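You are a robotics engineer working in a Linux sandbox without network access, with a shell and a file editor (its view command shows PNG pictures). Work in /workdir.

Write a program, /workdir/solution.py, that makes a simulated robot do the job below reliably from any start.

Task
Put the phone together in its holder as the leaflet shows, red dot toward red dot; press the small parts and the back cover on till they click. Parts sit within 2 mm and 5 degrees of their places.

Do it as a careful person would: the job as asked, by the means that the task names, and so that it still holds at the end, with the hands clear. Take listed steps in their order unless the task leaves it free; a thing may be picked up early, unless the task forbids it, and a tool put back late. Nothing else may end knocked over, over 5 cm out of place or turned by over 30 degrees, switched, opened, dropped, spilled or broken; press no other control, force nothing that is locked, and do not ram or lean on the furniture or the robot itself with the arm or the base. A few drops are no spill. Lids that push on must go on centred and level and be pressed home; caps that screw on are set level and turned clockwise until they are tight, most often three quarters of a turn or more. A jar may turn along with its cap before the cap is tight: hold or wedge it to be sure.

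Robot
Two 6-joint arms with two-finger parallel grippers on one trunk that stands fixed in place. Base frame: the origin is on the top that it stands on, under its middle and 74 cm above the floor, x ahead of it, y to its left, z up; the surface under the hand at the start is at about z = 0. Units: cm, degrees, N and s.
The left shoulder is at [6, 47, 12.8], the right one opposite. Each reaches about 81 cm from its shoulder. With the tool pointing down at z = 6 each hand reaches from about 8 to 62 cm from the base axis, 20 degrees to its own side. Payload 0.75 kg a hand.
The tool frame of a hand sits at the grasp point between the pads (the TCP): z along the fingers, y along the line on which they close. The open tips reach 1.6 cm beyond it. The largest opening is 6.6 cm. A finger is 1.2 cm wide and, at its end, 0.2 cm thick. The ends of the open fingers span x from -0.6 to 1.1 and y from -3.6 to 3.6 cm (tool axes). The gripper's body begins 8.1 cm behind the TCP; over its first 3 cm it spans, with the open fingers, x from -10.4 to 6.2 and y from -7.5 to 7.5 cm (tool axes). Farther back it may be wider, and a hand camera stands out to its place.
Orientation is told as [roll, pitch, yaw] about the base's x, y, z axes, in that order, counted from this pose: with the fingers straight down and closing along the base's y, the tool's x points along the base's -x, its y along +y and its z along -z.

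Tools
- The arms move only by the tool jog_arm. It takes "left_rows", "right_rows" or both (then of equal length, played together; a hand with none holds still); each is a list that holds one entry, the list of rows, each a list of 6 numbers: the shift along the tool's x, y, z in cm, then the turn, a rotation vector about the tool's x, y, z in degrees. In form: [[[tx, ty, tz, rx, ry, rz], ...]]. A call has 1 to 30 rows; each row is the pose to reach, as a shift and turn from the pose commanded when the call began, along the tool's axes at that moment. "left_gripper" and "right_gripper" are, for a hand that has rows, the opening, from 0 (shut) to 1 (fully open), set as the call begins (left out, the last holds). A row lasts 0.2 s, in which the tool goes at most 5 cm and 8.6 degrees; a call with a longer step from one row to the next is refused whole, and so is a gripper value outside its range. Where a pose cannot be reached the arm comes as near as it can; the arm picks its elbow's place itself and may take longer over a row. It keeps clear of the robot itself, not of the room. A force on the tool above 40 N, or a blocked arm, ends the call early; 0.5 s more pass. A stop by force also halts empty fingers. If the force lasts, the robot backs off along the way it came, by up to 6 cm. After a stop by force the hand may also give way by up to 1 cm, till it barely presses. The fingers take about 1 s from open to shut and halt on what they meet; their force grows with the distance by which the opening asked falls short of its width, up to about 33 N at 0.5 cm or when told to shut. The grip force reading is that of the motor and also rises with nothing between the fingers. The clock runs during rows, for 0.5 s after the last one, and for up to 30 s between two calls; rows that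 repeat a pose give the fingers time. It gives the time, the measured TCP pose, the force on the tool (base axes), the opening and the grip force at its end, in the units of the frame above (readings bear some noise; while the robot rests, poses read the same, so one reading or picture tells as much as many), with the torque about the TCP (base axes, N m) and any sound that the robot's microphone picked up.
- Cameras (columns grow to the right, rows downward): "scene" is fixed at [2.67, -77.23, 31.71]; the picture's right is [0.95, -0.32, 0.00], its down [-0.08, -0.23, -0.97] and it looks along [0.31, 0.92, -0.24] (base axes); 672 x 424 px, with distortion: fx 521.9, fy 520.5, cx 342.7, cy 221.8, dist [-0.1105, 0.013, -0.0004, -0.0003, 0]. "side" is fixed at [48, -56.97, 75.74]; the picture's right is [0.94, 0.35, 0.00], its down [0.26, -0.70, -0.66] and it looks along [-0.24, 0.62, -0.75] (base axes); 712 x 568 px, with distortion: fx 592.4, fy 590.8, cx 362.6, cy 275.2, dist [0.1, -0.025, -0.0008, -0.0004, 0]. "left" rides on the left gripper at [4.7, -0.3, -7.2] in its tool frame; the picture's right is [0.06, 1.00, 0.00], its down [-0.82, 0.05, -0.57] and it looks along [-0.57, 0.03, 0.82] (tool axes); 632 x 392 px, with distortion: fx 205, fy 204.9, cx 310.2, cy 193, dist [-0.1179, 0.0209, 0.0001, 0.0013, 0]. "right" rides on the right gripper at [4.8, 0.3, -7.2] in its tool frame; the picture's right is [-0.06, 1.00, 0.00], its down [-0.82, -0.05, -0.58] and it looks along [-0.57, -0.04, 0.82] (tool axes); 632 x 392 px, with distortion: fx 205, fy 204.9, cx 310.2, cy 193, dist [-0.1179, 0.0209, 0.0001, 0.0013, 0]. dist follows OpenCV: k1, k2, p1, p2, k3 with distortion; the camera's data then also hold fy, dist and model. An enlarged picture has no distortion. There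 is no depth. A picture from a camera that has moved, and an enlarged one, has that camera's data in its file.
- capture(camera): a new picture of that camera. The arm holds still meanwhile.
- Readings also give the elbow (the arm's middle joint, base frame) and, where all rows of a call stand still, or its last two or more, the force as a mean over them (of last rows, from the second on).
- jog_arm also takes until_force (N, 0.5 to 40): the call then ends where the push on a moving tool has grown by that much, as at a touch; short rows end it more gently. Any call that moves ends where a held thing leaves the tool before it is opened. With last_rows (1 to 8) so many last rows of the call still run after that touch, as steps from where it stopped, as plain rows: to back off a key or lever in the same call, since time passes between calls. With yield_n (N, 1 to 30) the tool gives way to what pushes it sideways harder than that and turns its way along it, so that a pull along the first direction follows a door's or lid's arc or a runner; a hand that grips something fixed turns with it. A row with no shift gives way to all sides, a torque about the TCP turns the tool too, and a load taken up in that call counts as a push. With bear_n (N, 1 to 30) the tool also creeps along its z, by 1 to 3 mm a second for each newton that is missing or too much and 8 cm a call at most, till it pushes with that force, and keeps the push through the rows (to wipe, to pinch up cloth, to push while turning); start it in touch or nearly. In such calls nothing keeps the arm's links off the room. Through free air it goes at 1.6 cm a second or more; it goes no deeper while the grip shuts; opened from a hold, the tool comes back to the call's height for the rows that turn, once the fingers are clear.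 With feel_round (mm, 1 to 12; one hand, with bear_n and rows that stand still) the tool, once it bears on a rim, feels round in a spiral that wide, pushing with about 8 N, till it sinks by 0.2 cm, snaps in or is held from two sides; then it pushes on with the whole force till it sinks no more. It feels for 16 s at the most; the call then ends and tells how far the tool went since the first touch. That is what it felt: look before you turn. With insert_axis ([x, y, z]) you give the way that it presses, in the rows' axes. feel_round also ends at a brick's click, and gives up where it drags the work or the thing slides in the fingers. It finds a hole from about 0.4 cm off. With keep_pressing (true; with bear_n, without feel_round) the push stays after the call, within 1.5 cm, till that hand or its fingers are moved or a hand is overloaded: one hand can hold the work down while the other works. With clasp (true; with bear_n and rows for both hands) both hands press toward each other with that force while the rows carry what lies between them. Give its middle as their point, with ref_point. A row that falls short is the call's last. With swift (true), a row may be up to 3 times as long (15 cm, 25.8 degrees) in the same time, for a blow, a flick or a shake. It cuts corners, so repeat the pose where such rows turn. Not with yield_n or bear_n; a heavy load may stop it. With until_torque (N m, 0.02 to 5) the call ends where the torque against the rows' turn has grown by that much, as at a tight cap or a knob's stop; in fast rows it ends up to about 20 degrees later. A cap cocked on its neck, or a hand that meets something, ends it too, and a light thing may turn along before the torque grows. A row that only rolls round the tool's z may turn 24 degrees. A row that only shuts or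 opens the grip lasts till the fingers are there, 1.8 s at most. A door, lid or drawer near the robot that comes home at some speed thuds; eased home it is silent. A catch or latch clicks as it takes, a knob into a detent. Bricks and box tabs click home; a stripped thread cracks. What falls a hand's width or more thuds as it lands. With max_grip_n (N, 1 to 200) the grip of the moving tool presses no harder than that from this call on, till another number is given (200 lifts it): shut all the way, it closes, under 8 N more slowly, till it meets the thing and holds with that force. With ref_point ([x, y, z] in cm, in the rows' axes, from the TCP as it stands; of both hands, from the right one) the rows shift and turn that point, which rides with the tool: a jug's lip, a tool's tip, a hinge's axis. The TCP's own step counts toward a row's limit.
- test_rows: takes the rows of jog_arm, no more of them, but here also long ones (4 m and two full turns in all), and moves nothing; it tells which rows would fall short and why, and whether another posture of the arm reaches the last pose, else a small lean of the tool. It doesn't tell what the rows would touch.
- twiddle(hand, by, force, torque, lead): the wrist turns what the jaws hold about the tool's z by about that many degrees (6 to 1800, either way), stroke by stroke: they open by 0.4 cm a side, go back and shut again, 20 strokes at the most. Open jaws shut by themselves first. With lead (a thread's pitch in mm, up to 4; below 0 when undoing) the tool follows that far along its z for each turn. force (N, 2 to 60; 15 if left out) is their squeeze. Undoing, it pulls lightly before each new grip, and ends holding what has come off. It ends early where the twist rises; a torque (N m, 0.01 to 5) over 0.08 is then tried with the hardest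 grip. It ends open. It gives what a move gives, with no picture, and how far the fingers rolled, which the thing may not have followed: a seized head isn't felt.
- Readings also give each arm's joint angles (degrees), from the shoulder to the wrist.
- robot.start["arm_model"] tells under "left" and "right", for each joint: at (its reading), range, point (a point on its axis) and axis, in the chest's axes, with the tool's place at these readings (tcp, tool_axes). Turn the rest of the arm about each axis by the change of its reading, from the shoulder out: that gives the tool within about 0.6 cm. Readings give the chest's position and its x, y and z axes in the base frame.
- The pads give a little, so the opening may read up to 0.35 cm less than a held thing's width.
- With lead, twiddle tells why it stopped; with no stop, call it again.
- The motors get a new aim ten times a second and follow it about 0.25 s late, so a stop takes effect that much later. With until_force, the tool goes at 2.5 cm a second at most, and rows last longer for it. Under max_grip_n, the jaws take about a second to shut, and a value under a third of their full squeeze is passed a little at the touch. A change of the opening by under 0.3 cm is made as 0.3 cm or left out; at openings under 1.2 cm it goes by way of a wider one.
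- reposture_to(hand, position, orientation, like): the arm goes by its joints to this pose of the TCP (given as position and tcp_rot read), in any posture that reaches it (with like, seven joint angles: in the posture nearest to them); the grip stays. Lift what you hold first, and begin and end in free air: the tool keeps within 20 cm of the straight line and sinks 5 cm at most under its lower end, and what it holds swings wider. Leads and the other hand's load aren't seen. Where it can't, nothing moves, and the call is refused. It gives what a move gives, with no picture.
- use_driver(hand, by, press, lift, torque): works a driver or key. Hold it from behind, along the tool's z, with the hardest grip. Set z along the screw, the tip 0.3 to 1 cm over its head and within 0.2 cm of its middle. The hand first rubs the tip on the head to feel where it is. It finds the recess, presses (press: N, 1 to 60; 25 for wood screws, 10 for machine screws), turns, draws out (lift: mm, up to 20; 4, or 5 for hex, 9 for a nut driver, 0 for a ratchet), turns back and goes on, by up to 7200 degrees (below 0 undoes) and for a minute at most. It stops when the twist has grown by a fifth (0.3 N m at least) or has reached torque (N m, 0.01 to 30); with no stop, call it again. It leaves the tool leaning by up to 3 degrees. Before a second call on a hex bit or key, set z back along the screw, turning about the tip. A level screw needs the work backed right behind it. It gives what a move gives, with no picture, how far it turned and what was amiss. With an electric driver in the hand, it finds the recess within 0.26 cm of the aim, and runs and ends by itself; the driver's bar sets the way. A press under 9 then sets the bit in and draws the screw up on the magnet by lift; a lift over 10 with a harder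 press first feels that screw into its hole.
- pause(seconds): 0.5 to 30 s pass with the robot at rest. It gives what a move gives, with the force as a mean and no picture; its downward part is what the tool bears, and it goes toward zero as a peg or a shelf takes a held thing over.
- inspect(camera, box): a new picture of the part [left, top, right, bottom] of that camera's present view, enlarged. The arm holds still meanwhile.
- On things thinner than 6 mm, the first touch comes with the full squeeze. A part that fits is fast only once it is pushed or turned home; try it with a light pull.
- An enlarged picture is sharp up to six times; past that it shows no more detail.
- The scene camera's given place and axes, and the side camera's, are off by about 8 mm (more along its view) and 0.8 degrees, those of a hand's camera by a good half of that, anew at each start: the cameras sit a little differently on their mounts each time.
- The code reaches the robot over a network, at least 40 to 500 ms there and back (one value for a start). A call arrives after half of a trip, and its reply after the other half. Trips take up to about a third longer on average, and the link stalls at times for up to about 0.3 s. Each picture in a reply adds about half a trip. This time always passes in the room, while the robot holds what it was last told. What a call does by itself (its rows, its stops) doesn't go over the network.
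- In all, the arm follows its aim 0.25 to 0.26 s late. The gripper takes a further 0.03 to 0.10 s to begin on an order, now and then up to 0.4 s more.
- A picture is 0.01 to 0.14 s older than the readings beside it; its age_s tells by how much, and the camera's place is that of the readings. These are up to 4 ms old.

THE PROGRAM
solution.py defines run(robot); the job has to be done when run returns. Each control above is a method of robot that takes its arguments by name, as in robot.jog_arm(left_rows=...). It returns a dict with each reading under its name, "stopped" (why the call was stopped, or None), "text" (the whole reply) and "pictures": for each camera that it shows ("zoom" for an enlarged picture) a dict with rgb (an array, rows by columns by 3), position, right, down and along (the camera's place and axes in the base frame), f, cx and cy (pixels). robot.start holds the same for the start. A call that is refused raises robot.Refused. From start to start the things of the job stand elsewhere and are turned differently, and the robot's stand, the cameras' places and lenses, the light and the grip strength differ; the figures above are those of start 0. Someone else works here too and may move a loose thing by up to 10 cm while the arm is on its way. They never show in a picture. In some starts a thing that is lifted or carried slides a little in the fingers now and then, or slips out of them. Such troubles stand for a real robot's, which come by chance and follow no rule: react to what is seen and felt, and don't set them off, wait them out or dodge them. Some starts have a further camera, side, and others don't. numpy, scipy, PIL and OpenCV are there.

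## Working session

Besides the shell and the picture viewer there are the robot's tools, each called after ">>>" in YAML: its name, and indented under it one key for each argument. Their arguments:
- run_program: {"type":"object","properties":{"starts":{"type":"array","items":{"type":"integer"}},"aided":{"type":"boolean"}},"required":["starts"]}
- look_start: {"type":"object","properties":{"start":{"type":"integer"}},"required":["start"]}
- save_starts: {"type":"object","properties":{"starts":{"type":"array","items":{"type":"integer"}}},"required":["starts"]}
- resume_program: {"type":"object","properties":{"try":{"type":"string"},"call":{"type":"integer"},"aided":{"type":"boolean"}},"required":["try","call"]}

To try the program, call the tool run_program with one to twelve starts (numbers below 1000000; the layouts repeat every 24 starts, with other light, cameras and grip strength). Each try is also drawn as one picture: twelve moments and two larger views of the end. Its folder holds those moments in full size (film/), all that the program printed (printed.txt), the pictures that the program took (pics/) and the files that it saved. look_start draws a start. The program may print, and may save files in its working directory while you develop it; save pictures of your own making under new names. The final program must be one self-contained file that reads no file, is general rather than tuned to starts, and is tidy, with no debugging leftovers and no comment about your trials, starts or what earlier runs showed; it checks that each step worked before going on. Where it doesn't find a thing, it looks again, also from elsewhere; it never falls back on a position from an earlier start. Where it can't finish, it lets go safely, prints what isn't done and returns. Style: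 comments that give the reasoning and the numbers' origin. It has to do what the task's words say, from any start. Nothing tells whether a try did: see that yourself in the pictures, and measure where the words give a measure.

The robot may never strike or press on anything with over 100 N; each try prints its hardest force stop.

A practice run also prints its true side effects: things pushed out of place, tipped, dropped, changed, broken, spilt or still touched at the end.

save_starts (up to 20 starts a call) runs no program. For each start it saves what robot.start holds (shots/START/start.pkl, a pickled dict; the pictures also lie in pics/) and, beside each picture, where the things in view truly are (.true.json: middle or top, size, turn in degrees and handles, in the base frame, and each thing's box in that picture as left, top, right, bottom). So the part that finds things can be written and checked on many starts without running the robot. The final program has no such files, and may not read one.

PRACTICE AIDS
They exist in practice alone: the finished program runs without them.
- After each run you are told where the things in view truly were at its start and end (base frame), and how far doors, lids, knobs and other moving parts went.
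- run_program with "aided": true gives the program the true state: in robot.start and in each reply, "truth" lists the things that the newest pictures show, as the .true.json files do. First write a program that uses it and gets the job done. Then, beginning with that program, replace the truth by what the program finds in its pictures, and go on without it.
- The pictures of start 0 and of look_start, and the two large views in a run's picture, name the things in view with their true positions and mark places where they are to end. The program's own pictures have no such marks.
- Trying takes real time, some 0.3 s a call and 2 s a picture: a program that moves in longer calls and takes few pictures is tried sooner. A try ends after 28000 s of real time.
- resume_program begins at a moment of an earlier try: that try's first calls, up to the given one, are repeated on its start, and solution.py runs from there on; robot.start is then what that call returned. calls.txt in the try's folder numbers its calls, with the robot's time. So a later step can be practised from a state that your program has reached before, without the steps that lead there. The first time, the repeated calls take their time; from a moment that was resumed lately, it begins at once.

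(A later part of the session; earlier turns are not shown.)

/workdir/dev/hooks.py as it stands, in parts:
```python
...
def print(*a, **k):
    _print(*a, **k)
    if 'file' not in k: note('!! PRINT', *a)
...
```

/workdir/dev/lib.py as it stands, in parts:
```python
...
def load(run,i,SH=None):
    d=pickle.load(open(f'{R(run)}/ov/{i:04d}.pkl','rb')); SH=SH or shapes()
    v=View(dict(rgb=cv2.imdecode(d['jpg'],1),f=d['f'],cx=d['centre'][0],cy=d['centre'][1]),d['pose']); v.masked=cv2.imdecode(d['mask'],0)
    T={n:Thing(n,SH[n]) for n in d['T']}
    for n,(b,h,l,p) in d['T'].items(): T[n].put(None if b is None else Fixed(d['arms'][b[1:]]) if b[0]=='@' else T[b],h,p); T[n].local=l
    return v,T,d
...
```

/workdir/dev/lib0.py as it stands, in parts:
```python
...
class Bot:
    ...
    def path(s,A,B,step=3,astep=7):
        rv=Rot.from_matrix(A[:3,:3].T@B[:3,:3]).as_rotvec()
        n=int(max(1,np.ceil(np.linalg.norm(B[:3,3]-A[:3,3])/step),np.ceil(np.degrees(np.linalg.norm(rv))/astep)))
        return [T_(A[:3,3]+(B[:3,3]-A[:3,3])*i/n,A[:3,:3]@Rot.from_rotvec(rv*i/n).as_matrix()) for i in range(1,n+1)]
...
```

```bash
cd /workdir/dev; cat src/e_find.py src/f_job.py
```

```text
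def likeliest_place(view, length, width, z, side):
    """Where a blue rectangle of this size lies at height z, as (score, level pose), or roughly so.

    The picture is laid flat on a grid; the score is the share of a band inside the rectangle's
    edge that is blue and of a band outside it that is not. side keeps to one half of the table.
    """
    cell = 0.5
    xs, ys = np.arange(-5, 65, cell), np.arange(-60, 60, cell)
    grid = np.stack([*np.meshgrid(xs, ys, indexing="ij"), np.full((len(xs), len(ys)), z)], -1)
    pixels = view.project(grid)
    colour = view.colours(pixels)
    blue = (colour[..., 2] - colour[..., 0]) > 0.15 * colour.sum(-1) + 2
    flat = (np.where(blue, 1, -1) * view.free(pixels)).astype(np.float32)
    u, v = np.meshgrid(*[np.arange(-40, 41) * cell] * 2, indexing="ij")
    best = (-1, None)
    for yaw in range(-180, 0, 4):
        c, s = np.cos(np.radians(yaw)), np.sin(np.radians(yaw))
        out = np.maximum(np.abs(c * u + s * v) - length / 2, np.abs(c * v - s * u) - width / 2)
        bands = np.float32((out > -2) & (out < 0)) - np.float32((out > 0) & (out < 1.5))
        score = cv2.filter2D(flat, -1, bands, borderType=cv2.BORDER_CONSTANT) / np.abs(bands).sum()
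        score[:, side * ys < 0] = -1
        i, j = np.unravel_index(score.argmax(), score.shape)
        if score[i, j] > best[0]:
            best = score[i, j], pose(xs[i], ys[j], 0, yaw)
    return best


def likely_poses(view, shape, around, span, count):
    """Level poses within span (cm) of around where a shape's edges run along edges in the picture.

    The picture is laid flat at the heights where a thing may lie: the table, a board's pedestals
    and the phone. Directions are doubled angles, so light and dark count alike and clutter cancels.
    """
    cell = max(0.08, shape.half.max() / 30)
    arm = int(np.hypot(*shape.half) / cell) + 2
    steps = np.arange(-int(span / cell) - arm, int(span / cell) + arm + 1) * cell
    places = np.stack(np.meshgrid(around[0] + steps, around[1] + steps, indexing="ij"), -1)
    found = []
    for z in (0.2, PEDESTAL, PAD + 0.7):
        pixels = view.project(np.dstack([places, np.full(places.shape[:2], z + shape.top)]))
        gx, gy = np.gradient(cv2.GaussianBlur(view.colours(pixels), (0, 0), 1.0), axis=(0, 1))
        field = ((gx + 1j * gy) ** 2).sum(-1) / ((gx ** 2 + gy ** 2).sum(-1) + GRAIN ** 2 / 2)
        field = (field * view.free(pixels)).astype(np.complex64)
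        for yaw in np.linspace(0, 360, int(np.pi * shape.half.max() / cell), endpoint=False):
            T, kernel = pose(yaw=yaw), np.zeros((2 * arm + 1,) * 2, np.complex64)
            cells = (apply(T, shape.far)[:, :2] / cell).round().astype(int) + arm
            np.add.at(kernel, tuple(cells.T), (apply(T, shape.outward) @ [1, 1j, 0]) ** 2 / len(cells))
            score = sum(cv2.filter2D(part(field).copy(), -1, part(kernel).copy()) for part in (np.real, np.imag))
            score = score[arm:-arm, arm:-arm]
            i, j = np.unravel_index(score.argmax(), score.shape)
            found.append((score[i, j], pose(*places[i + arm, j + arm], z, yaw)))
    best = []
    for score, T in sorted(found, key=lambda candidate: -candidate[0]):
        if score > 0.2 and all(np.linalg.norm((T - other)[:2, 3]) > 1 for other in best):
            best.append(T)
    return best[:count]


# ---------------------------------------------------------------- the job

TRANSIT = 6.0  # height of the fingertips on the way: well over the holder with all on it
OVERLAP = 0.75  # how far the fingertips reach down past a part's rim: it may slide by 0.5 cm
OWN = np.eye(4)
# How far a thing may be from where it is expected (cm and degrees, in its own frame).
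LYING = [0.04, 0.04, 0.001, 0.01, 0.01, 0.7]
HELD, SLID = [0.1, 0.04, 0.03, 0.5, 1.5, 1.0], [0.1, 0.1, 0.5, 6, 6, 2]
LET_GO, ASKEW = [0.1, 0.1, 0.03, 1, 1, 3], [0.4, 0.4, 0.3, 8, 8, 10]
HOME = [0.04, 0.04, 0.02, 0.3, 0.3, 1.5]
FINE = (0.12, 0.07, 0.04, 0.03)  # search widths (cm) for edges that are about where expected


class Job:
    def __init__(self, robot):
        self.link = Link(robot)
        self.arms = {side: Arm(self.link, side) for side in BOARDS}
        self.holder = Thing("holder", HOLDER)
        self.things = {"holder": self.holder}
        for side, size in BOARDS.items():
            self.things[side] = Thing(side, board(*size))
        for step in STEPS:
            self.things[step.name] = Thing(step.name, SHAPES[step.name], self.things[step.board],
                                           pose(*step.slot, PEDESTAL), LYING)

    def on(self, site):
        return [thing for thing in self.things.values() if thing.site is site]

    def place_of(self, step):
        """Where a part comes to rest when it is laid in."""
        return self.things[step.seat].pose @ pose(*step.place) @ pose(z=step.catch)

    def lose(self, part, why):
        """From now on the part is its own site, which has to be searched for."""
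        part.put(None, part.pose)
        raise Trouble(f"the {part.name} {why}")

    # ---- looking

    def survey(self, arm, site):
        """Finds a board or the holder from high above."""
        holder = site is self.holder
        size, height, side = ((15.3, 7.7), PAD, 0) if holder else (BOARDS[site.name], 0.4, arm.sign)
        for x, y in ((24, 3), (16, 0), (32, 6)) if holder else ((24, 24), (15, 24), (32, 30), (22, 38)):
            arm.travel(pose(x, y * arm.sign, 26 if holder else 30))
            view, old = arm.picture(), site.home
            rough = likeliest_place(view, *size, height, side)[1]
            found = []
            for flip in range(0, 360, 90 if abs(size[0] - size[1]) < 2 else 180):
                site.put(None, rough @ pose(yaw=flip))
                loose = {site: ([1.5, 1.5, 1.5, 4, 4, 4], inv(site.pose) @ view.pose)}
                fit([view], [site], loose, (2, 1.4, 0.8, 0.5))
                share = fit([view], self.on(site), loose, (0.7, 0.5, 0.3))
                # The holder's ends differ by the red dot alone.
                dot = view.colours(view.project(apply(site.local, [[[8.7, 0, 0.87]]])))[0, 0] @ RED
                found.append((dot if holder else share, max(share, site.share), site.local))
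            _, share, seen = max(found, key=lambda candidate: candidate[0])
            site.put(None, old)
            if share > 0.5:
                if old is None or not holder:
                    # What tilts the site in the picture is the hand's own error.
                    hand = pose(*arm.pose[:3, 3])
                    upright = twist([0, 0, 0, *np.degrees(np.cross(seen[:3, 2], [0, 0, 1]))])
                    level = hand @ upright @ inv(hand) @ seen
                    site.home = pose(*level[:2, 3], 0, yaw_of(level))
                    arm.errors.pop(site.name, None)
                site.local = seen
                arm.correct([view], site)
                return
        raise Trouble(f"the {site.name} {'was' if holder else 'board was'} not found")

    def locate(self, arm, site):
        """Measures the hand's pose from the whole picture, after a long move."""
        view, found = arm.picture().without(self.on(arm)), []
        loose = {site: ([1, 1, 0.5, 1.5, 1.5, 1.5], inv(site.home) @ arm.pose)}
        for x, y, coarse in ((0, 0, 0), (0, 0, 1), (1, 0, 0), (-1, 0, 0), (0, 1, 0), (0, -1, 0)):
            site.local = pose(x, y) @ site.home
            if coarse:
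                fit([view], [site], loose, (3, 2.5, 2, 1.4, 1))
            share = fit([view], self.on(site), loose, (1, 0.7, 0.5, 0.35, 0.2, 0.1))
            # A part that is missing must not hide that the site itself fits.
            found.append((max(share, 0.7 * site.share), site.local))
            if share > 0.75:
                break
        share, seen = max(found, key=lambda candidate: candidate[0])
        site.local = seen if share > 0.45 else site.home
        arm.correct([view], site)
        return view if share > 0.45 else None

    def look(self, arm, site, at, doubt=0.3, unsure=()):
        """Measures the hand's pose finely from a thing and what is round it; these may have moved too.

        What the hand holds is measured as well. Things whose place is unsure are left out.
        """
        view = arm.picture(at.corners(max(1.2, 3.5 - at.shape.half.max())))
        for part in self.on(arm):
            self.check_hold(arm, part, view)
        rest, things = view.without([*self.on(arm), *unsure]), [t for t in self.on(site) if t not in unsure]
        loose = {site: (doubt * np.array([1, 1, 0.7, 1.5, 1.5, 2]), inv(site.home) @ arm.pose)}
        fit([rest], things, loose, doubt * np.array([1.5, 1, 0.6]))
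        loose.update({thing: (thing.play, OWN) for thing in things if thing.play})
        if fit([rest], things, loose, FINE) < 0.3:
            site.local = site.home
            raise Trouble(f"the {arm.side} hand lost sight of the {site.name}")
        arm.correct([view], site)
        return view

    def measure(self, view, thing, play, far_play=None):
        """Measures a thing's pose in a view whose own pose is known; returns how well it fits.

        far_play is tried too, from several sides, and taken where it fits clearly better.
        """
        others = [other for other in self.on(thing.site) if other is not thing]
        best = fit([view], [thing], {thing: (play, OWN)}, FINE, others), thing.local
        bar = best[0] + 0.08
        for seed in (np.zeros(3), *np.eye(3), *-np.eye(3)) if far_play else ():
            if bar > 0.95:
                break
            thing.local = thing.home @ pose(*seed * far_play[:3])
            share = fit([view], [thing], {thing: (far_play, OWN)}, (0.5, 0.35, 0.2, *FINE), others)
            if share > bar:
                best, bar = (share, thing.local), share + 0.02
        thing.share, thing.local = best
        return thing.share

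    def check_hold(self, arm, part, view):
        """Measures a part in the fingers, where it may have slid or from which it may be gone."""
        if arm.reading("opening") < 0.4:
            self.lose(part, "slipped out of the fingers")
        if self.measure(view, part, HELD, SLID) < 0.4:
            raise Trouble(f"the {part.name} is not seen well in the fingers")
        # The camera looks at it aslant, so a slide down would pass for a shift sideways.
        if np.linalg.norm((inv(part.home) @ part.local)[:3, 3]) > 0.08:
            self.measure(view, part, SLID)
            part.home = part.local

    def search(self, arm, part):
        """Looks for a part round the place where it was last, and makes it a site there."""
        last = part.home
        known = [thing.pose[:3, 3] for thing in self.things.values()
                 if thing.base and np.abs(thing.shape.half / part.shape.half - 1).max() < 0.3]
        self.clear(arm)
        arm.grip(FULL_OPENING)
        for y in last[1, 3] + np.array([0, 12, -12]) * arm.sign:
            # The leaflet stands some 15 cm behind the holder; the camera sees wide to both sides.
            x = np.clip(last[0, 3], 15, self.holder.home[0, 3] + 6)
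            arm.travel(pose(x, y, 15, -90 * arm.sign))
            for x in last[0, 3] + np.array([0, 13, -13]):
                wide = arm.picture(rectangle(pose(x, y), *[8 + part.shape.half.max() / 2] * 2))
                for rough in likely_poses(wide, part.shape, (x, y), 7.5, 3):
                    part.put(None, rough)
                    if all(np.linalg.norm((place - rough[:3, 3])[:2]) > 1.2 for place in known):
                        if self.recognise(arm, part, yaw_of(last)):
                            return
        part.put(None, last)
        raise Trouble(f"the {part.name} was not found")

    def recognise(self, arm, part, yaw):
        """Tries a part's rough pose on a close picture. Of turns that fit alike, the nearest to yaw wins."""
        view, rough, found = arm.picture(part.corners(1.5)), part.home, []
        for flip in range(0, 360, 90 if np.ptp(part.shape.half) < 0.1 else 180):
            part.put(None, rough @ pose(yaw=flip))
            level = [0.5, 0.5, 0.8, 1, 1, 10]
            fit([view], [part], {part: (level, OWN)}, (0.5, 0.35, 0.2))
            share = self.measure(view, part, level, [0.5, 0.5, 0.8, 12, 12, 10])
            found.append((share - abs(wrap(yaw_of(part.local) - yaw)) / 1500, share, part.local))
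        _, share, seen = max(found, key=lambda candidate: candidate[0])
        if share > 0.7:
            part.put(None, seen)
            arm.errors.pop(part.name, None)
            arm.correct([view], part)
        return share > 0.7

    # ---- moving

    def rise(self, arm):
        if arm.pose[2, 3] < TRANSIT - 1:
            arm.travel(pose(z=TRANSIT - arm.pose[2, 3]) @ arm.pose, 1.5)

    def park(self, arm):
        self.rise(arm)
        arm.travel(pose(28, 42 * arm.sign, 22), 4)

    def clear(self, arm):
        """Takes the other arm out of this one's way, and this one up."""
        for other in self.arms.values():
            if other is not arm and (other.pose[1, 3] * other.sign < 38 or other.pose[2, 3] < 15):
                self.park(other)
        self.rise(arm)

    def approach(self, arm, site, goal, opening=None):
        """Brings the hand over goal at the height for transit."""
        self.clear(arm)
        over = pose(z=TRANSIT - goal[2, 3]) @ goal
        arm.recall(site, over)
        arm.travel(over, opening=opening)
        arm.aim(arm.command)

    def arrive(self, arm, site, goal, opening=None):
        """Approaches goal, given in the site's frame, and returns a view of the site from there."""
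        for again in (False, True):
            if again:
                self.clear(arm)
                self.survey(arm, site)
            self.approach(arm, site, site.pose @ goal, opening)
            view = self.locate(arm, site)
            if view:
                return view
            if site.name in SHAPES:
                break
        raise Trouble(f"the {arm.side} hand does not see the {site.name}")

    def hand_on(self, arm, step, spot, turned, beside=0.0):
        """The hand's pose in a part's frame, leaning as far as the reach to its seat calls for.

        The lowest corner of leaning fingers is what touches, so that comes to the spot, or beside
        it by this much toward the low side.
        """
        seat, error = self.place_of(step), (arm.shift, arm.turn)
        arm.recall(self.holder, seat)
        upright = min((pose(*spot, 90 * turned + flip) for flip in (0, 180)),
                      key=lambda T: abs(arm.wound(seat @ T)))
        lean = arm.lean_for(pose(z=1) @ seat @ upright, [0, 1, 0], EASY_STRETCH)
        arm.shift, arm.turn = error
        low = -np.sign(lean[2, 0]) * min(1, tilt_of(lean) / 5)
        hand = upright @ pose(low * beside) @ lean @ pose(-0.5 * low)
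        return pose(z=spot[2] - lowest(hand)) @ hand

    def rehearse(self, arm, step, grip):
        """Measures the arm's error at the place of a part that will hide the holder."""
        goal = pose(z=1.3) @ self.place_of(step) @ grip
        self.arrive(arm, self.holder, inv(self.holder.pose) @ goal, FULL_OPENING)
        arm.travel(goal, 1.0)
        self.look(arm, self.holder, self.holder)

    def pick(self, arm, step, turned):
        part = self.things[step.name]
        site, stray = part.site, part.base is None
        # A stray lies on something, so the fingertips go down till they meet that.
        depth = FOOT - 0.2 if stray else step.rim - OVERLAP
        grip, width = self.hand_on(arm, step, (0, 0, depth), turned, 0.15), 2 * part.shape.half[1 - turned]
        if part.shape.half.max() > 5 and not stray:
            self.rehearse(arm, step, grip)

        def hand_at(height):
            """The grip, drawn back till the fingertips are this high over the part's rim."""
            return part.pose @ pose(z=step.rim - depth + height) @ grip

        view = self.arrive(arm, site, inv(site.pose) @ hand_at(0), min(FULL_OPENING, width + 1.0))
        if not stray and self.measure(view, part, LYING, [0.6, 0.6, 0.001, 0.01, 0.01, 8]) < 0.5:
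            self.lose(part, "is not in its place on the board")
        part.home = part.local
        arm.travel(hand_at(1.3), 1.5)
        self.look(arm, site, part)
        arm.settle(hand_at(0.5), 0.1, 0.15)
        self.look(arm, site, part, 0.12)
        if part.share < 0.5:
            self.lose(part, "is not where it was")
        if FULL_OPENING - width < 0.5:
            arm.settle(hand_at(0.15), 0.04, 0.06, lane=0.1)
            self.look(arm, site, part, 0.08)
            arm.settle(part.pose @ grip, 0.1, 0.06, lane=0.06)
        elif stray:
            arm.settle(hand_at(0.1), 0.1, 0.08)
            arm.settle(part.pose @ grip, 0.1, 0.05, lane=0.12)
        else:
            arm.settle(hand_at(-0.2), 0.12, 0.15)
            arm.settle(part.pose @ grip, 0.1, 0.07)
        arm.grip(0)
        # The pads give, so the opening reads up to 0.35 cm short.
        if not -0.45 < arm.reading("opening") - width < 0.15:
            self.lose(part, "was not caught by the fingers")
        if not stray:
            part.play = [0.15, 0.15, 0.01, 0.5, 0.5, 2]
        self.look(arm, site, part, 0.1)
        part.put(arm, inv(arm.pose) @ part.pose)
        arm.travel(pose(z=2.5) @ arm.pose, 0.7)
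        self.check_hold(arm, part, arm.picture(part.corners(0.5)))

    def place(self, arm, step):
        """Lets a part go just over its place: the pockets leave no room for the fingers."""
        part, holder = self.things[step.name], self.holder
        ledge = PAD if step.seat == "holder" else self.things["frame"].pose[2, 3] + WALL
        half = part.shape.half.max()

        def hand_at(height):
            """The hand for the part over its place, this much higher than where it is let go."""
            place = self.place_of(step)
            # A part that has tipped in the fingers is levelled as far as the arm's reach allows.
            lean = arm.lean_for(pose(z=1) @ place @ inv(part.local), [0, 1, 0], FULL_STRETCH)
            hand = inv(part.local) @ lean
            hand = pose(*-(hand @ part.local)[:3, 3]) @ hand
            sag = apply(hand @ part.local, rectangle(OWN, *part.shape.half))[:, 2].min()
            return pose(z=height + max(0.1 - sag, ledge + 0.13 - lowest(place @ hand))) @ place @ hand

        if half > 5:
            self.approach(arm, holder, hand_at(0))
            arm.recall(holder, hand_at(0))
        else:
            self.arrive(arm, holder, inv(holder.pose) @ hand_at(0))
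        self.check_hold(arm, part, arm.picture(part.corners(1.0)))
        arm.travel(hand_at(1.2), 1.0)
        self.look(arm, holder, part)
        arm.settle(hand_at(0.3), 0.1, 0.15)
        self.look(arm, holder, part, 0.12)
        # The pockets and sockets leave 0.35 to 0.5 mm a side.
        turn = min(0.7, np.degrees(0.02 / half))
        for _ in range(4):
            arm.settle(hand_at(0), 0.025, 0.07, turn, lane=0.05)
            self.look(arm, holder, part, 0.05)
            miss = np.abs(arm.miss(hand_at(0)))
            if np.hypot(*miss[:2]) < 0.032 and miss[2] < 0.15 and miss[5] < 1.3 * turn:
                break
        start, width = arm.pose, arm.reading("opening")
        arm.grip(FULL_OPENING)
        part.put(self.things[step.seat], pose(*step.place) @ pose(z=step.catch), LET_GO)
        if width > 5.9:
            # The open fingers clear the frame and the cover by only 1 mm, so they creep up past them.
            top = self.place_of(step)[2, 3] + step.rim
            arm.settle(pose(z=top + 0.1 - lowest(start)) @ start, 0.1, 0.08, lane=0.07)
        arm.travel(pose(z=1.5) @ start, 0.7)

    def offsets(self, arm, step):
        """Looks at a part that was laid in; returns how far its corners are off their places."""
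        part, corners = self.things[step.name], rectangle(OWN, *self.things[step.name].shape.half)
        view = self.look(arm, self.holder, part, unsure=[part])
        if self.measure(view, part, LET_GO, ASKEW) < 0.55:
            self.lose(part, "is not seen in its place")
        return apply(inv(part.home) @ part.local, corners) - corners

    def touch(self, arm, step, spot):
        """Brings the shut fingertips to just over a spot on a part that is laid in."""
        part = self.things[step.name]
        hand = self.hand_on(arm, step, (*spot, min(part.shape.top, step.rim + 0.1)), step.turned)
        if np.linalg.norm((arm.pose - part.pose @ hand)[:2, 3]) > 1.5:
            arm.travel(pose(z=1.5) @ part.pose @ hand, 1.5)
            self.look(arm, self.holder, part, unsure=[part])
        goal = part.pose @ hand
        arm.grip(0)
        arm.settle(pose(z=0.5) @ goal, 0.1, 0.15)
        arm.settle(pose(z=0.12) @ goal, 0.07, 0.08, lane=0.1)
        return goal

    def seat(self, arm, step):
        """Checks a part that was laid in, draws it into place where it hangs, and presses it home."""
        part, presses = self.things[step.name], 0
        if arm.pose[2, 3] > TRANSIT - 1:
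            hand = self.place_of(step) @ self.hand_on(arm, step, (0, 0, step.rim), step.turned)
            self.approach(arm, self.holder, hand, FULL_OPENING)
            arm.recall(self.holder, hand)
            arm.travel(pose(z=2) @ hand, 1.0)
        for _ in range(6):
            off = self.offsets(arm, step)
            level, high = np.hypot(*off[:, :2].T), np.abs(off[:, 2]).max()
            if self.link.clicked or not step.catch and level.max() < 0.17 and high < 0.17:
                part.home, part.play = pose(*step.place), HOME if step.catch else LYING
                part.local = pose(*part.local[:2, 3], step.place[2], yaw_of(part.local))
                return True
            if level.max() > 0.8:
                break
            if step.catch and (level.mean() < 0.07 or level.max() < 0.2 and (presses != 1 or part.shape.half[0] > 4)):
                if presses == 3:
                    return False
                goal = self.touch(arm, step, ((0, 4.06, -4.06)[presses] * (part.shape.half[0] > 4), 0))
                presses += 1
                arm.push(np.arange(4, 36, 3))
            else:
                # It is drawn at the middle, or toward the corner that is farthest off, which also turns it.
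                corners = rectangle(OWN, *part.shape.half)
                weights = 0.25 + 0.6 * (level - level.mean()) / (level.sum() + 1e-6)
                goal = self.touch(arm, step, (weights @ corners)[:2])
                arm.drag(-(self.place_of(step)[:2, :2] @ (weights @ off)[:2]), 5)
            arm.travel(pose(z=1.7) @ goal, 0.7)
            arm.grip(FULL_OPENING)
        self.lose(part, "does not go into its place")

    def install(self, step):
        """Takes one part from wherever it is into its place; returns whether it is home."""
        arm, part, strays = self.arms[step.board], self.things[step.name], 0
        self.link.clicked = False
        for _ in range(8):
            try:
                if part.base is None:
                    self.search(arm, part)
                    # Something may stand in the fingers' way, so every other time they go across.
                    across, strays = strays % 2 and part.shape.half.max() < 3.2, strays + 1
                    self.pick(arm, step, step.turned != across)
                elif part.base is self.things[step.board]:
                    self.pick(arm, step, step.turned)
                if part.base is arm:
                    self.place(arm, step)
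                return self.seat(arm, step)
            except Trouble as trouble:
                print(f"{trouble}; trying again")
                self.regain(arm, part)
        raise Trouble(f"the {part.name} could not be put in")

    def regain(self, arm, part):
        """After a trouble: notes whether the hand still has the part, and takes the hand up."""
        self.link.call("pause", seconds=1.0)
        if part.base is arm and arm.reading("opening") < 0.4:
            part.put(None, part.pose)
        if part.base is not arm and arm.reading("gripper_force") > 3 and arm.reading("opening") > 0.4:
            arm.grip(arm.reading("opening") + 0.8)
        self.rise(arm)

    def prepare(self):
        for arm in self.arms.values():
            arm.aim(pose(28, 42 * arm.sign, 22))
            if not arm.calibrate():
                raise Trouble(f"the {arm.side} camera does not see its fingers")
        for side, arm in self.arms.items():
            self.survey(arm, self.things[side])
            self.survey(arm, self.holder)
            self.park(arm)
```

```bash
cd /workdir/dev; cat src/b_edges.py; cat lg.sh ov.py lib.py
```

```text
# ---------------------------------------------------------------- edge models

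# How the inside of an outline differs from its outside, as a direction in RGB. Only the sign along
# this direction is used, so the light's brightness and colour do not matter. ANY takes every step.
BLUE = np.array([-1.0, 0.0, 1.0]) / np.sqrt(2)
LIGHT = np.ones(3) / np.sqrt(3)
RED = np.array([2.0, -1.0, -1.0]) / np.sqrt(6)
GREEN = np.array([-1.0, 2.0, -1.0]) / np.sqrt(6)
WARM, DARK, ANY = -BLUE, -LIGHT, np.zeros(3)
GRAIN = 6.0  # grey levels: smaller steps are the camera's noise


def spread_over(length, step):
    count = int(np.ceil(length / step - 0.05))
    return (np.arange(count) + 0.5) / max(count, 1)


class Outline:
    """A rectangle with round corners (a circle where they meet), as points on its edge.

    z is one height, or two for an upright side: the height of the edge that shows on the sides
    that face the camera, and on the others. That is (foot, top) for a block, (top, foot) for a pit.
    """

    def __init__(self, x, y, length, width, radius, z, contrast, step=0.1, corners=True):
        a, b = length / 2 - radius, width / 2 - radius
        spots, normals = [], []
        for k, (cx, cy, run) in enumerate([(a, b, b), (-a, b, a), (-a, -b, b), (a, -b, a)]):
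            n = np.array([np.cos(k * np.pi / 2), np.sin(k * np.pi / 2)])
            for s in spread_over(2 * run, step):
                spots.append([cx, cy] + radius * n + 2 * run * s * np.array([n[1], -n[0]]))
                normals.append(n)
            for s in spread_over(radius * np.pi / 2 if corners else 0, step):
                n = np.array([np.cos((k + s) * np.pi / 2), np.sin((k + s) * np.pi / 2)])
                spots.append([cx, cy] + radius * n)
                normals.append(n)
        spots, count = np.array(spots) + [x, y], len(spots)
        self.near, self.far = (np.c_[spots, np.full(count, height)] for height in np.resize(z, 2))
        self.along = np.cross([0, 0, 1.0], np.c_[normals, np.zeros(count)])
        self.contrast = np.tile(contrast, (count, 1))


class Edge:
    """A straight edge that, seen from above, has the thing on its left."""

    def __init__(self, start, end, contrast, step=0.1):
        run = np.subtract(end, start)
        self.near = self.far = start + np.outer(spread_over(np.linalg.norm(run), step), run)
        self.along = np.tile(run / np.linalg.norm(run), (len(self.far), 1))
        self.contrast = np.tile(contrast, (len(self.far), 1))


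class Shape:
    """A rigid thing: its outlines, and boxes (x, y, length, width, foot, top) that hide others."""

    def __init__(self, outlines, boxes=()):
        self.near, self.far, self.along, self.contrast = (
            np.vstack([getattr(outline, name) for outline in outlines])
            for name in ("near", "far", "along", "contrast"))
        self.outward = np.cross(self.along, [0, 0, 1.0])
        self.half, self.top = np.abs(self.far[:, :2]).max(0), self.far[:, 2].max()
        boxes = np.reshape(boxes, (-1, 6))
        self.low = np.c_[boxes[:, :2] - boxes[:, 2:4] / 2, boxes[:, 4]]
        self.high = np.c_[boxes[:, :2] + boxes[:, 2:4] / 2, boxes[:, 5]]

    def hides(self, eye, points, margin):
        """Which points lie behind a box, seen from eye; all in this shape's own frame."""
        ray = eye - points + 1e-9
        grow = np.outer(margin, [1, 1, 0]) - 0.015  # a box does not hide its own edges
        hidden = np.zeros(len(points), bool)
        for low, high in zip(self.low, self.high):
            t0, t1 = ((low - grow - points) / ray).T, ((high + grow - points) / ray).T
            enter, leave = np.maximum.reduce(np.minimum(t0, t1)), np.minimum.reduce(np.maximum(t0, t1))
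            hidden |= (enter < leave) & (leave > 0) & (enter < 1)
        return hidden


class Thing:
    """A thing and where it is, counted from its base: another thing, an arm or the table (None).

    home is where it is expected, play how far it may be from there (3 in cm, 3 in degrees), local
    the newest measurement, and share how much of its outline that measurement found.
    """

    def __init__(self, name, shape, base=None, home=None, play=None):
        self.name, self.shape, self.share = name, shape, 0.0
        self.put(base, home, play)

    def put(self, base, home, play=None):
        self.base, self.home, self.local, self.play = base, home, home, play

    @property
    def pose(self):
        return self.local if self.base is None else self.base.pose @ self.local

    @property
    def stack(self):
        """The thing and all that carries it, down to a board, the holder or an arm."""
        if isinstance(self.base, Thing):
            return [self, *self.base.stack]
        return [self] if self.base is None else [self, self.base]

    @property
    def site(self):
        return self.stack[-1]

    def corners(self, margin):
        return rectangle(self.pose, *self.shape.half + margin)


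def rectangle(T, half_length, half_width):
    return apply(T, [[i * half_length, j * half_width, 0] for i in (1, -1) for j in (1, -1)])


# ---------------------------------------------------------------- pictures

class View:
    """An enlarged picture, which has no distortion, and the pose that its camera is taken to have."""

    def __init__(self, picture, camera):
        self.rgb = np.asarray(picture["rgb"])[..., :3].astype(np.float32)
        self.f, self.centre = picture["f"], np.array([picture["cx"], picture["cy"]])
        self.pose = camera
        self.size = np.array(self.rgb.shape[1::-1])
        self.masked = np.zeros(self.rgb.shape[:2], np.uint8)

    def without(self, things):
        """This view with the outlines of these things masked."""
        view, cover = copy.copy(self), np.zeros_like(self.masked)
        for thing in things:
            shape = thing.shape
            pixels = self.project(apply(thing.pose, np.vstack([shape.near, shape.far, shape.far * [1, 1, 0]])))
            cv2.fillConvexPoly(cover, cv2.convexHull(np.clip(pixels, -9999, 9999).astype(np.int32)), 1)
        view.masked = self.masked | cv2.dilate(cover, np.ones((7, 7), np.uint8))
        return view

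    def local(self, points):
        return (points - self.pose[:3, 3]) @ self.pose[:3, :3]

    def project(self, points):
        local = self.local(points)
        return self.centre + self.f * local[..., :2] / np.maximum(local[..., 2:], 0.1)

    def colours(self, pixels):
        pixels = pixels.astype(np.float32)
        return cv2.remap(self.rgb, pixels[..., 0], pixels[..., 1], cv2.INTER_LINEAR,
                         borderMode=cv2.BORDER_REPLICATE)

    def free(self, pixels):
        """Which pixels lie in the picture and not on the fingers."""
        inside = ((pixels > 3) & (pixels < self.size - 4)).all(-1)
        u, v = np.moveaxis(np.where(inside[..., None], pixels, 0).round().astype(int), -1, 0)
        return inside & (self.masked[v, u] == 0)

    def edges(self, things, others=()):
        """The visible edge points of things: place, direction, contrast and the thing's index."""
        found, eye = [], self.pose[:3, 3]
        for index, thing in enumerate(things):
            shape, T = thing.shape, thing.pose
            facing = ((apply(inv(T), eye) - shape.far) * shape.outward).sum(1) > 0
            points = apply(T, np.where(facing[:, None], shape.near, shape.far))
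            found.append((points, shape.along @ T[:3, :3].T, shape.contrast, np.full(len(points), index)))
        points, along, contrast, owner = (np.concatenate(column) for column in zip(*found))
        keep = self.free(self.project(points))
        for index, thing in enumerate([*things, *others]):
            back, margin = inv(thing.pose), 0.03 * (owner[keep] != index)
            keep[keep] = ~thing.shape.hides(apply(back, eye), apply(back, points[keep]), margin)
        return points[keep], along[keep], contrast[keep], owner[keep]

    def across(self, points, along):
        """The pixels of edge points and their outward normals in the picture."""
        pixels = self.project(points)
        step = self.project(points + 0.01 * along) - pixels
        step /= np.linalg.norm(step, axis=1, keepdims=True) + 1e-12
        return pixels, np.c_[-step[:, 1], step[:, 0]]

    def steps(self, pixels, normals, contrast, reach):
        """Where within reach (pixels) along each normal the colour steps most, and how strongly."""
        if not len(pixels):
            return np.zeros(0), np.zeros(0)
        offsets = np.arange(-reach.max() - 2.5, reach.max() + 2.6, 0.5)
        line = pixels[:, None] + offsets[:, None] * normals[:, None]
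        side = np.c_[normals[:, 1], -normals[:, 0]][:, None]
        profile = sum(self.colours(line + s * side) for s in (-1.2, 0, 1.2)) / 3
        fall = (profile[:, :-4] + profile[:, 1:-3] - profile[:, 3:-1] - profile[:, 4:]) / 2
        strength = np.where(contrast.any(1)[:, None], np.einsum("nkc,nc->nk", fall, contrast),
                            np.linalg.norm(fall, axis=2))
        offsets, middle, reach = offsets[3:-3], strength[:, 1:-1], reach[:, None]
        peak = (middle >= strength[:, :-2]) & (middle > strength[:, 2:]) & (np.abs(offsets) < reach + 1)
        worth = np.where(peak & self.free(line[:, 3:-3]), np.sqrt(np.maximum(middle, 0)), 0)
        best = (worth * np.exp(-0.5 * (offsets / reach) ** 2)).argmax(1)
        row = np.arange(len(best))
        left, mid, right = (strength[row, best + i] for i in range(3))
        fine = 0.25 * (left - right) / np.minimum(left - 2 * mid + right, -1e-6)
        return offsets[best] + np.clip(fine, -0.5, 0.5), worth[row, best] ** 2

    def match(self, things, others, reach):
        """For each visible edge point: its place and owner, how far the picture's edge lies off it
        (cm, within reach), that edge's strength, how a shift of the point counts, and a pixel's size."""
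        points, along, contrast, owner = self.edges(things, others)
        pixels, normals = self.across(points, along)
        local = self.local(points)
        pixel = np.maximum(local[:, 2], 2) / self.f
        offset, strength = self.steps(pixels, normals, contrast, np.clip(reach / pixel, 2, 40))
        pull = np.c_[normals, -(normals * local[:, :2]).sum(1) / local[:, 2]] @ self.pose[:3, :3].T
        return points, owner, offset * pixel, strength, pull, pixel


def fit(views, things, loose, reaches, others=()):
    """Moves the loose things so that the outlines of things fall on the edges in the views.

    loose gives for each thing that may move its play and the frame, in its own, that this play
    counts in. others only hide. reaches holds the search widths in cm, coarse to fine. Returns
    the share of the visible edge points that were found in the end.
    """
    prior = np.diag(1 / np.square(np.concatenate([play for play, _ in loose.values()])))
    carries = np.array([[base in thing.stack for thing in things] for base in loose])
    for reach in reaches:
        matches = [view.match(things, others, reach) for view in views]
        points, owner, offset, strength, pull, pixel = (np.concatenate(column) for column in zip(*matches))
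        slopes, so_far = [], []
        for carried, (thing, (_, pivot)) in zip(carries, loose.items()):
            T = thing.pose @ pivot
            turn = np.radians(np.cross(points - T[:3, 3], pull))
            slopes.append(np.c_[pull @ T[:3, :3], turn @ T[:3, :3]] * carried[owner, None])
            so_far.append(untwist(inv(thing.home @ pivot) @ thing.local @ pivot))
        J, so_far = np.hstack(slopes), np.concatenate(so_far)
        # An edge is good to a third of a pixel and the outlines to 0.1 mm. Some 16 neighbouring
        # points share such an error, so together they count for one.
        scatter = np.hypot(pixel / 3, 0.01)
        trust = np.clip((strength - GRAIN) / (3 * GRAIN), 0, 1) / (16 * scatter ** 2 + (reach / 4) ** 2)
        change = np.zeros(len(prior))
        for width in reach * np.geomspace(1.5, 0.35, 5):
            weight = trust * np.maximum(0, 1 - ((offset - J @ change) / np.maximum(width, 3 * scatter)) ** 2) ** 2
            change = np.linalg.solve(J.T @ (weight[:, None] * J) + prior, J.T @ (weight * offset) - prior @ so_far)
        for move, (thing, (_, pivot)) in zip(change.reshape(-1, 6), loose.items()):
            thing.local = thing.local @ pivot @ twist(move) @ inv(pivot)
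    found = (np.abs(offset - J @ change) < 2.5 * scatter) & (strength > GRAIN)
    for index, thing in enumerate(things):
        thing.share = found[owner == index].sum() / max(12, (owner == index).sum())
    return found.sum() / max(12, len(found))
#!/bin/bash
# lg.sh run pattern
grep -E "${2:-settle|checkpoint|REPLY|picked|placed|pressed|push}" /workdir/runs/$1*/log.txt -h | sed -e 's/ F \[.*//' -e 's/calls.*z /z /' -e "s/\['heard', 'pictures'\]//"
import sys
from lib import *
from mont import mont
ims=[]
for i in eval('list(['+sys.argv[2]+'])'):
    v,T,d=load(sys.argv[1],abs(i)); ims.append(overlay(v,[T[n] for n in d['things']],[T[n] for n in d['others']],f"{i} c{d['calls']} {d['tag']}") if i>=0 else v.rgb.astype('u1'))
mont(ims,int(sys.argv[3]) if len(sys.argv)>3 else 2,'/workdir/dev/m.png',None,float(sys.argv[4]) if len(sys.argv)>4 else 1)
import glob,pickle,json,os
exec(''.join(open(f).read() for f in sorted(glob.glob('/workdir/dev/src/*.py'))))
np.set_printoptions(legacy="1.25",precision=3,suppress=True,linewidth=200)
from PIL import Image
def R(n): return glob.glob(f'/workdir/runs/{n:03d}*' if isinstance(n,int) else '/workdir/runs/%03d*'%int(n) if '_' not in n else '/workdir/runs/%03d_start%s'%(int(n.split('_')[0]),n.split('_')[1]))[0]
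def cp(n,c): return pickle.load(open(f'{R(n)}/cp_{c}.pkl','rb'))
def pic(f):
    j=json.load(open(f[:-4]+'.json')); j['rgb']=np.array(Image.open(f)); return j
def zooms(n): return sorted(glob.glob(R(n)+'/pics/*zoom.png'),key=lambda f:int(os.path.basename(f).split('_')[0]))
class Fixed:
    def __init__(s,T): s.pose=T
def shapes(): return dict(SHAPES,holder=HOLDER,**{s:board(*z) for s,z in BOARDS.items()})
def load(run,i,SH=None):
    d=pickle.load(open(f'{R(run)}/ov/{i:04d}.pkl','rb')); SH=SH or shapes()
    v=View(dict(rgb=cv2.imdecode(d['jpg'],1),f=d['f'],cx=d['centre'][0],cy=d['centre'][1]),d['pose']); v.masked=cv2.imdecode(d['mask'],0)
    T={n:Thing(n,SH[n]) for n in d['T']}
    for n,(b,h,l,p) in d['T'].items(): T[n].put(None if b is None else Fixed(d['arms'][b[1:]]) if b[0]=='@' else T[b],h,p); T[n].local=l
    return v,T,d
def overlay(v,things,others=(),tag='',r=12):
    im=np.clip(v.rgb,0,255).astype('u1').copy()
    p,o,off,st,pull,pixel=v.match(things,others,.03)
    for q,f in zip(v.project(p),(abs(off)<2.5*np.hypot(pixel/3,.01))&(st>GRAIN)): cv2.circle(im,(int(q[0]*16),int(q[1]*16)),r,(0,255,0) if f else (255,0,255),-1,cv2.LINE_AA,4)
    cv2.putText(im,tag,(4,im.shape[0]-6),0,.5,(255,255,0),1,cv2.LINE_AA); return im
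```

```bash
cd /workdir; ls runs | tail -8; ls runs/090_start1 | head -50; python3 - <<'E'
import json
j=json.load(open('/workdir/shots/1/pics/000_scene.true.json')) if __import__('os').path.exists('/workdir/shots/1/pics/000_scene.true.json') else None
print(json.dumps(j)[:3000])
E
grep -E "push|drag|OFFSETS" runs/090_start1/log.txt | cut -c1-330
```

```text
083_start0
084_start0
085_start0
086_start0
087_start0
088_start0
089_start0
090_start1
calls.txt
cp_1001.pkl
cp_122.pkl
cp_124.pkl
cp_149.pkl
cp_222.pkl
cp_224.pkl
cp_24.pkl
cp_248.pkl
cp_285.pkl
cp_287.pkl
cp_322.pkl
cp_355.pkl
cp_372.pkl
cp_394.pkl
cp_429.pkl
cp_454.pkl
cp_476.pkl
cp_522.pkl
cp_544.pkl
cp_565.pkl
cp_589.pkl
cp_610.pkl
cp_634.pkl
cp_657.pkl
cp_67.pkl
cp_679.pkl
cp_702.pkl
cp_727.pkl
cp_729.pkl
cp_756.pkl
cp_777.pkl
cp_903.pkl
cp_947.pkl
cp_980.pkl
film
film.png
log.txt
ov
pics
printed.txt
solution.py
{"time_s": 0.0, "things": [{"name": "phone frame", "centre": [19.6, 24.6, 1.8], "size": [14.0, 6.4, 0.8], "yaw": -57.0, "tilt": 0, "foot_top_z": [1.4, 2.3], "box": [243, 220, 271, 235]}, {"name": "main board", "centre": [24.4, 35.6, 1.5], "size": [4.3, 5.9, 0.3], "yaw": -57.0, "tilt": 0, "foot_top_z": [1.4, 1.7]}, {"name": "charging board", "centre": [40.3, -18.6, 1.6], "size": [2.1, 5.9, 0.4], "yaw": -101.0, "tilt": 0, "foot_top_z": [1.4, 1.8], "box": [393, 271, 421, 278]}, {"name": "phone battery", "centre": [26.7, -35.9, 1.6], "size": [6.5, 5.9, 0.4], "yaw": -101.0, "tilt": 0, "foot_top_z": [1.4, 1.8], "box": [366, 309, 406, 330]}, {"name": "large camera", "centre": [28.6, 29.2, 1.6], "size": [1.6, 1.6, 0.4], "yaw": -57.0, "tilt": 0, "foot_top_z": [1.4, 1.8]}, {"name": "small camera", "centre": [31.6, 24.5, 1.6], "size": [1.3, 1.3, 0.4], "yaw": -57.0, "tilt": 0, "foot_top_z": [1.4, 1.8]}, {"name":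 "loudspeaker", "centre": [36.9, -23.5, 1.6], "size": [1.6, 1.5, 0.4], "yaw": -101.0, "tilt": 0, "foot_top_z": [1.4, 1.8], "box": [398, 282, 408, 287]}, {"name": "vibration motor", "centre": [41.7, -24.4, 1.6], "size": [1.6, 1.0, 0.3], "yaw": -101.0, "tilt": 0, "foot_top_z": [1.4, 1.7], "box": [422, 280, 429, 285]}, {"name": "board shield", "centre": [39.7, -34.8, 1.4], "size": [3.2, 2.2, 0.3], "yaw": -101.0, "tilt": 0, "foot_top_z": [1.3, 1.5], "box": [435, 300, 452, 310]}, {"name": "connector strip", "centre": [35.0, -33.9, 1.3], "size": [8.7, 1.0, 0.3], "yaw": -101.0, "tilt": 0, "foot_top_z": [1.2, 1.5], "box": [410, 298, 430, 319]}, {"name": "back cover", "centre": [29.2, -22.3, 1.5], "size": [14.0, 6.4, 0.3], "yaw": -101.0, "tilt": 0, "foot_top_z": [1.3, 1.6], "box": [346, 275, 390, 305]}, {"name": "blue parts board", "centre": [24.0, 27.4, 0.7], "size": [21.0, 20.0, 1.4], "yaw": -57.0, "tilt": 0, "foot_top_z": [0.0, 1.4], "box": [230, 218, 329, 243]}, {"name": "blue parts board", "centre": [33.8, -28.4, 0.7], "size": [27.0, 20.0, 1.4], "yaw": -101.0, "tilt": 0, "foot_top_z": [0.0, 1.4], "box": [340, 272, 473, 343]}, {"name": "leaflet", "centre": [61.9, -7.0, 13.3], "size": [42.0, 19.3, 26.5], "yaw": -86.0, "tilt": 0, "foot_top_z": [0.0, 26.5], "box": [385, 134, 547, 287]}]}
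[124 203s]   OFFSETS frame share 0.98 off [-0.    0.01 -0.02  0.11 -0.05  0.02]
[224 312s]   OFFSETS main board share 0.73 off [ 0.02  0.03 -0.01 -0.27  0.29  0.09]
[287 385s]   OFFSETS charging board share 0.88 off [ 0.01 -0.04 -0.   -0.29  0.03  0.27]
[357 461s]   OFFSETS large camera share 0.99 off [ 0.02 -0.    0.    0.08 -0.   -0.31]
[368 486s]      push True from [31.71 -4.59  3.16] (-7 0 -15|4) (-5 0 -23|10) (-3 6 -28|10) (-3 3 -25|1)
[372 491s]   OFFSETS large camera share 1.00 off [-0.01 -0.05 -0.01 -0.39  0.   -0.04]
[431 552s]   OFFSETS small camera share 1.00 off [-0.02 -0.02 -0.    0.03 -0.02 -0.3 ]
[450 582s]      push True from [31.31 -6.93  3.13] (-3 6 -16|4) (0 7 -21|11) (-1 9 -23|11) (0 6 -29|16) (-5 11 -23|-1)
[454 587s]   OFFSETS small camera share 1.00 off [-0.06 -0.01 -0.01  0.01  0.36 -0.17]
[524 660s]   OFFSETS shield share 1.00 off [ 0.02 -0.    0.02  0.47 -0.07  0.7 ]
[540 699s]      push True from [27.81 -5.25  2.99] (0 -5 -22|5) (-3 -13 -21|7) (-2 -12 -24|11) (-2 -11 -25|14) (-5 -8 -32|17) (-6 -10 -31|0)
[544 704s]   OFFSETS shield share 1.00 off [ 0.   -0.06 -0.01 -0.01  0.25  0.73]
[591 763s]   OFFSETS vibration motor share 1.00 off [-0.01 -0.    0.    0.05 -0.03 -0.02]
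[606 795s]      push True from [30.84  4.78  3.  ] (-4 -9 -19|4) (-5 -9 -20|7) (-2 -6 -28|12) (-7 -17 -25|-1)
[610 800s]   OFFSETS vibration motor share 1.00 off [ 0.05 -0.01 -0.01 -0.03 -0.43  0.33]
[659 856s]   OFFSETS loudspeaker share 0.99 off [-0.02 -0.    0.    0.01  0.11 -0.95]
[675 889s]      push True from [27.71  4.5   2.98] (-1 -2 -17|9) (-3 -5 -17|8) (-3 -7 -28|12) (-3 -7 -25|3)
[679 894s]   OFFSETS loudspeaker share 1.00 off [ 0.05 -0.01 -0.01 -0.12 -0.39 -0.88]
[729 947s]   OFFSETS battery share 1.00 off [-0.01  0.05  0.01 -0.9  -0.06  0.08]
[779 1006s]   OFFSETS connector strip share 0.98 off [ 0.   -0.01 -0.   -0.08  0.1  -0.05]
[800 1040s]      push False from [29.65  0.    3.03] (-4 -6 -21|4) (-5 -8 -23|8) (-5 -8 -25|13) (-5 -8 -25|14) (-5 -8 -26|18) (-5 -7 -26|21) (-5 -7 -26|22) (-5 -7 -26|23) (-5 -8 -26|25) (-4 -9 -28|30) (-4 -10 -28|34) (-5 -5 -21|2)
[804 1045s]   OFFSETS connector strip share 0.98 off [ 0.07 -0.05  0.   -0.05  0.1  -0.25]
[833 1083s]      push False from [29.63 -4.08  3.  ] (-4 -9 -22|5) (-5 -10 -22|7) (-5 -10 -23|10) (-4 -10 -23|14) (-4 -10 -24|17) (-5 -10 -24|20) (-5 -10 -24|21) (-5 -10 -25|24) (-5 -10 -25|28) (-4 -10 -26|31) (-4 -9 -27|36) (-2 -9 -16|2)
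[837 1088s]   OFFSETS connector strip share 0.95 off [ 0.06 -0.04 -0.01  0.04  0.13 -1.91]
[853 1122s]      drag (array([0.06, 0.06]), 5) from [29.56 -0.71  3.06] (0 -1 -22|5) (-1 -2 -25|5) (0 -1 -25|5) (4 4 -26|6) (4 4 -26|3)
[857 1127s]   OFFSETS connector strip share 0.99 off [ 0.05 -0.06 -0.   -0.06  0.14 -1.94]
[870 1150s]      drag (array([0.09, 0.06]), 5) from [29.52 -0.96  3.02] (-2 0 -19|6) (-2 0 -19|6) (-1 0 -19|6) (-1 1 -19|6) (4 9 -19|7) (5 9 -18|2)
[874 1156s]   OFFSETS connector strip share 0.98 off [ 0.06 -0.03 -0.   -0.07  0.15 -1.95]
[899 1198s]      push False from [29.65  3.97  3.06] (-3 -13 -31|2) (-3 -14 -31|8) (-3 -14 -32|10) (-3 -14 -32|15) (-3 -14 -32|18) (-3 -13 -33|20) (-3 -13 -33|22) (-2 -13 -34|29) (-2 -11 -34|32) (-2 -10 -34|31) (-2 -10 -34|34) (-5 -18 -30|-1)
[903 1204s]   OFFSETS connector strip share 0.99 off [ 0.06 -0.04 -0.01 -0.05 -0.08 -1.71]
[982 1326s]   OFFSETS back cover share 0.95 off [-0.02 -0.02 -0.02  0.03 -0.08 -0.01]
[997 1350s]      push True from [29.36 -1.05  3.39] (-4 -6 -26|7) (-5 -8 -26|7) (-5 -8 -27|12) (-5 -7 -28|13) (-5 -7 -29|16) (-5 -7 -29|19) (-5 -6 -30|22) (-5 -7 -38|26) (-4 -6 -35|0)
[1001 1356s]   OFFSETS back cover share 0.91 off [-0.03 -0.03 -0.1  -0.46 -0.34 -0.19]
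```

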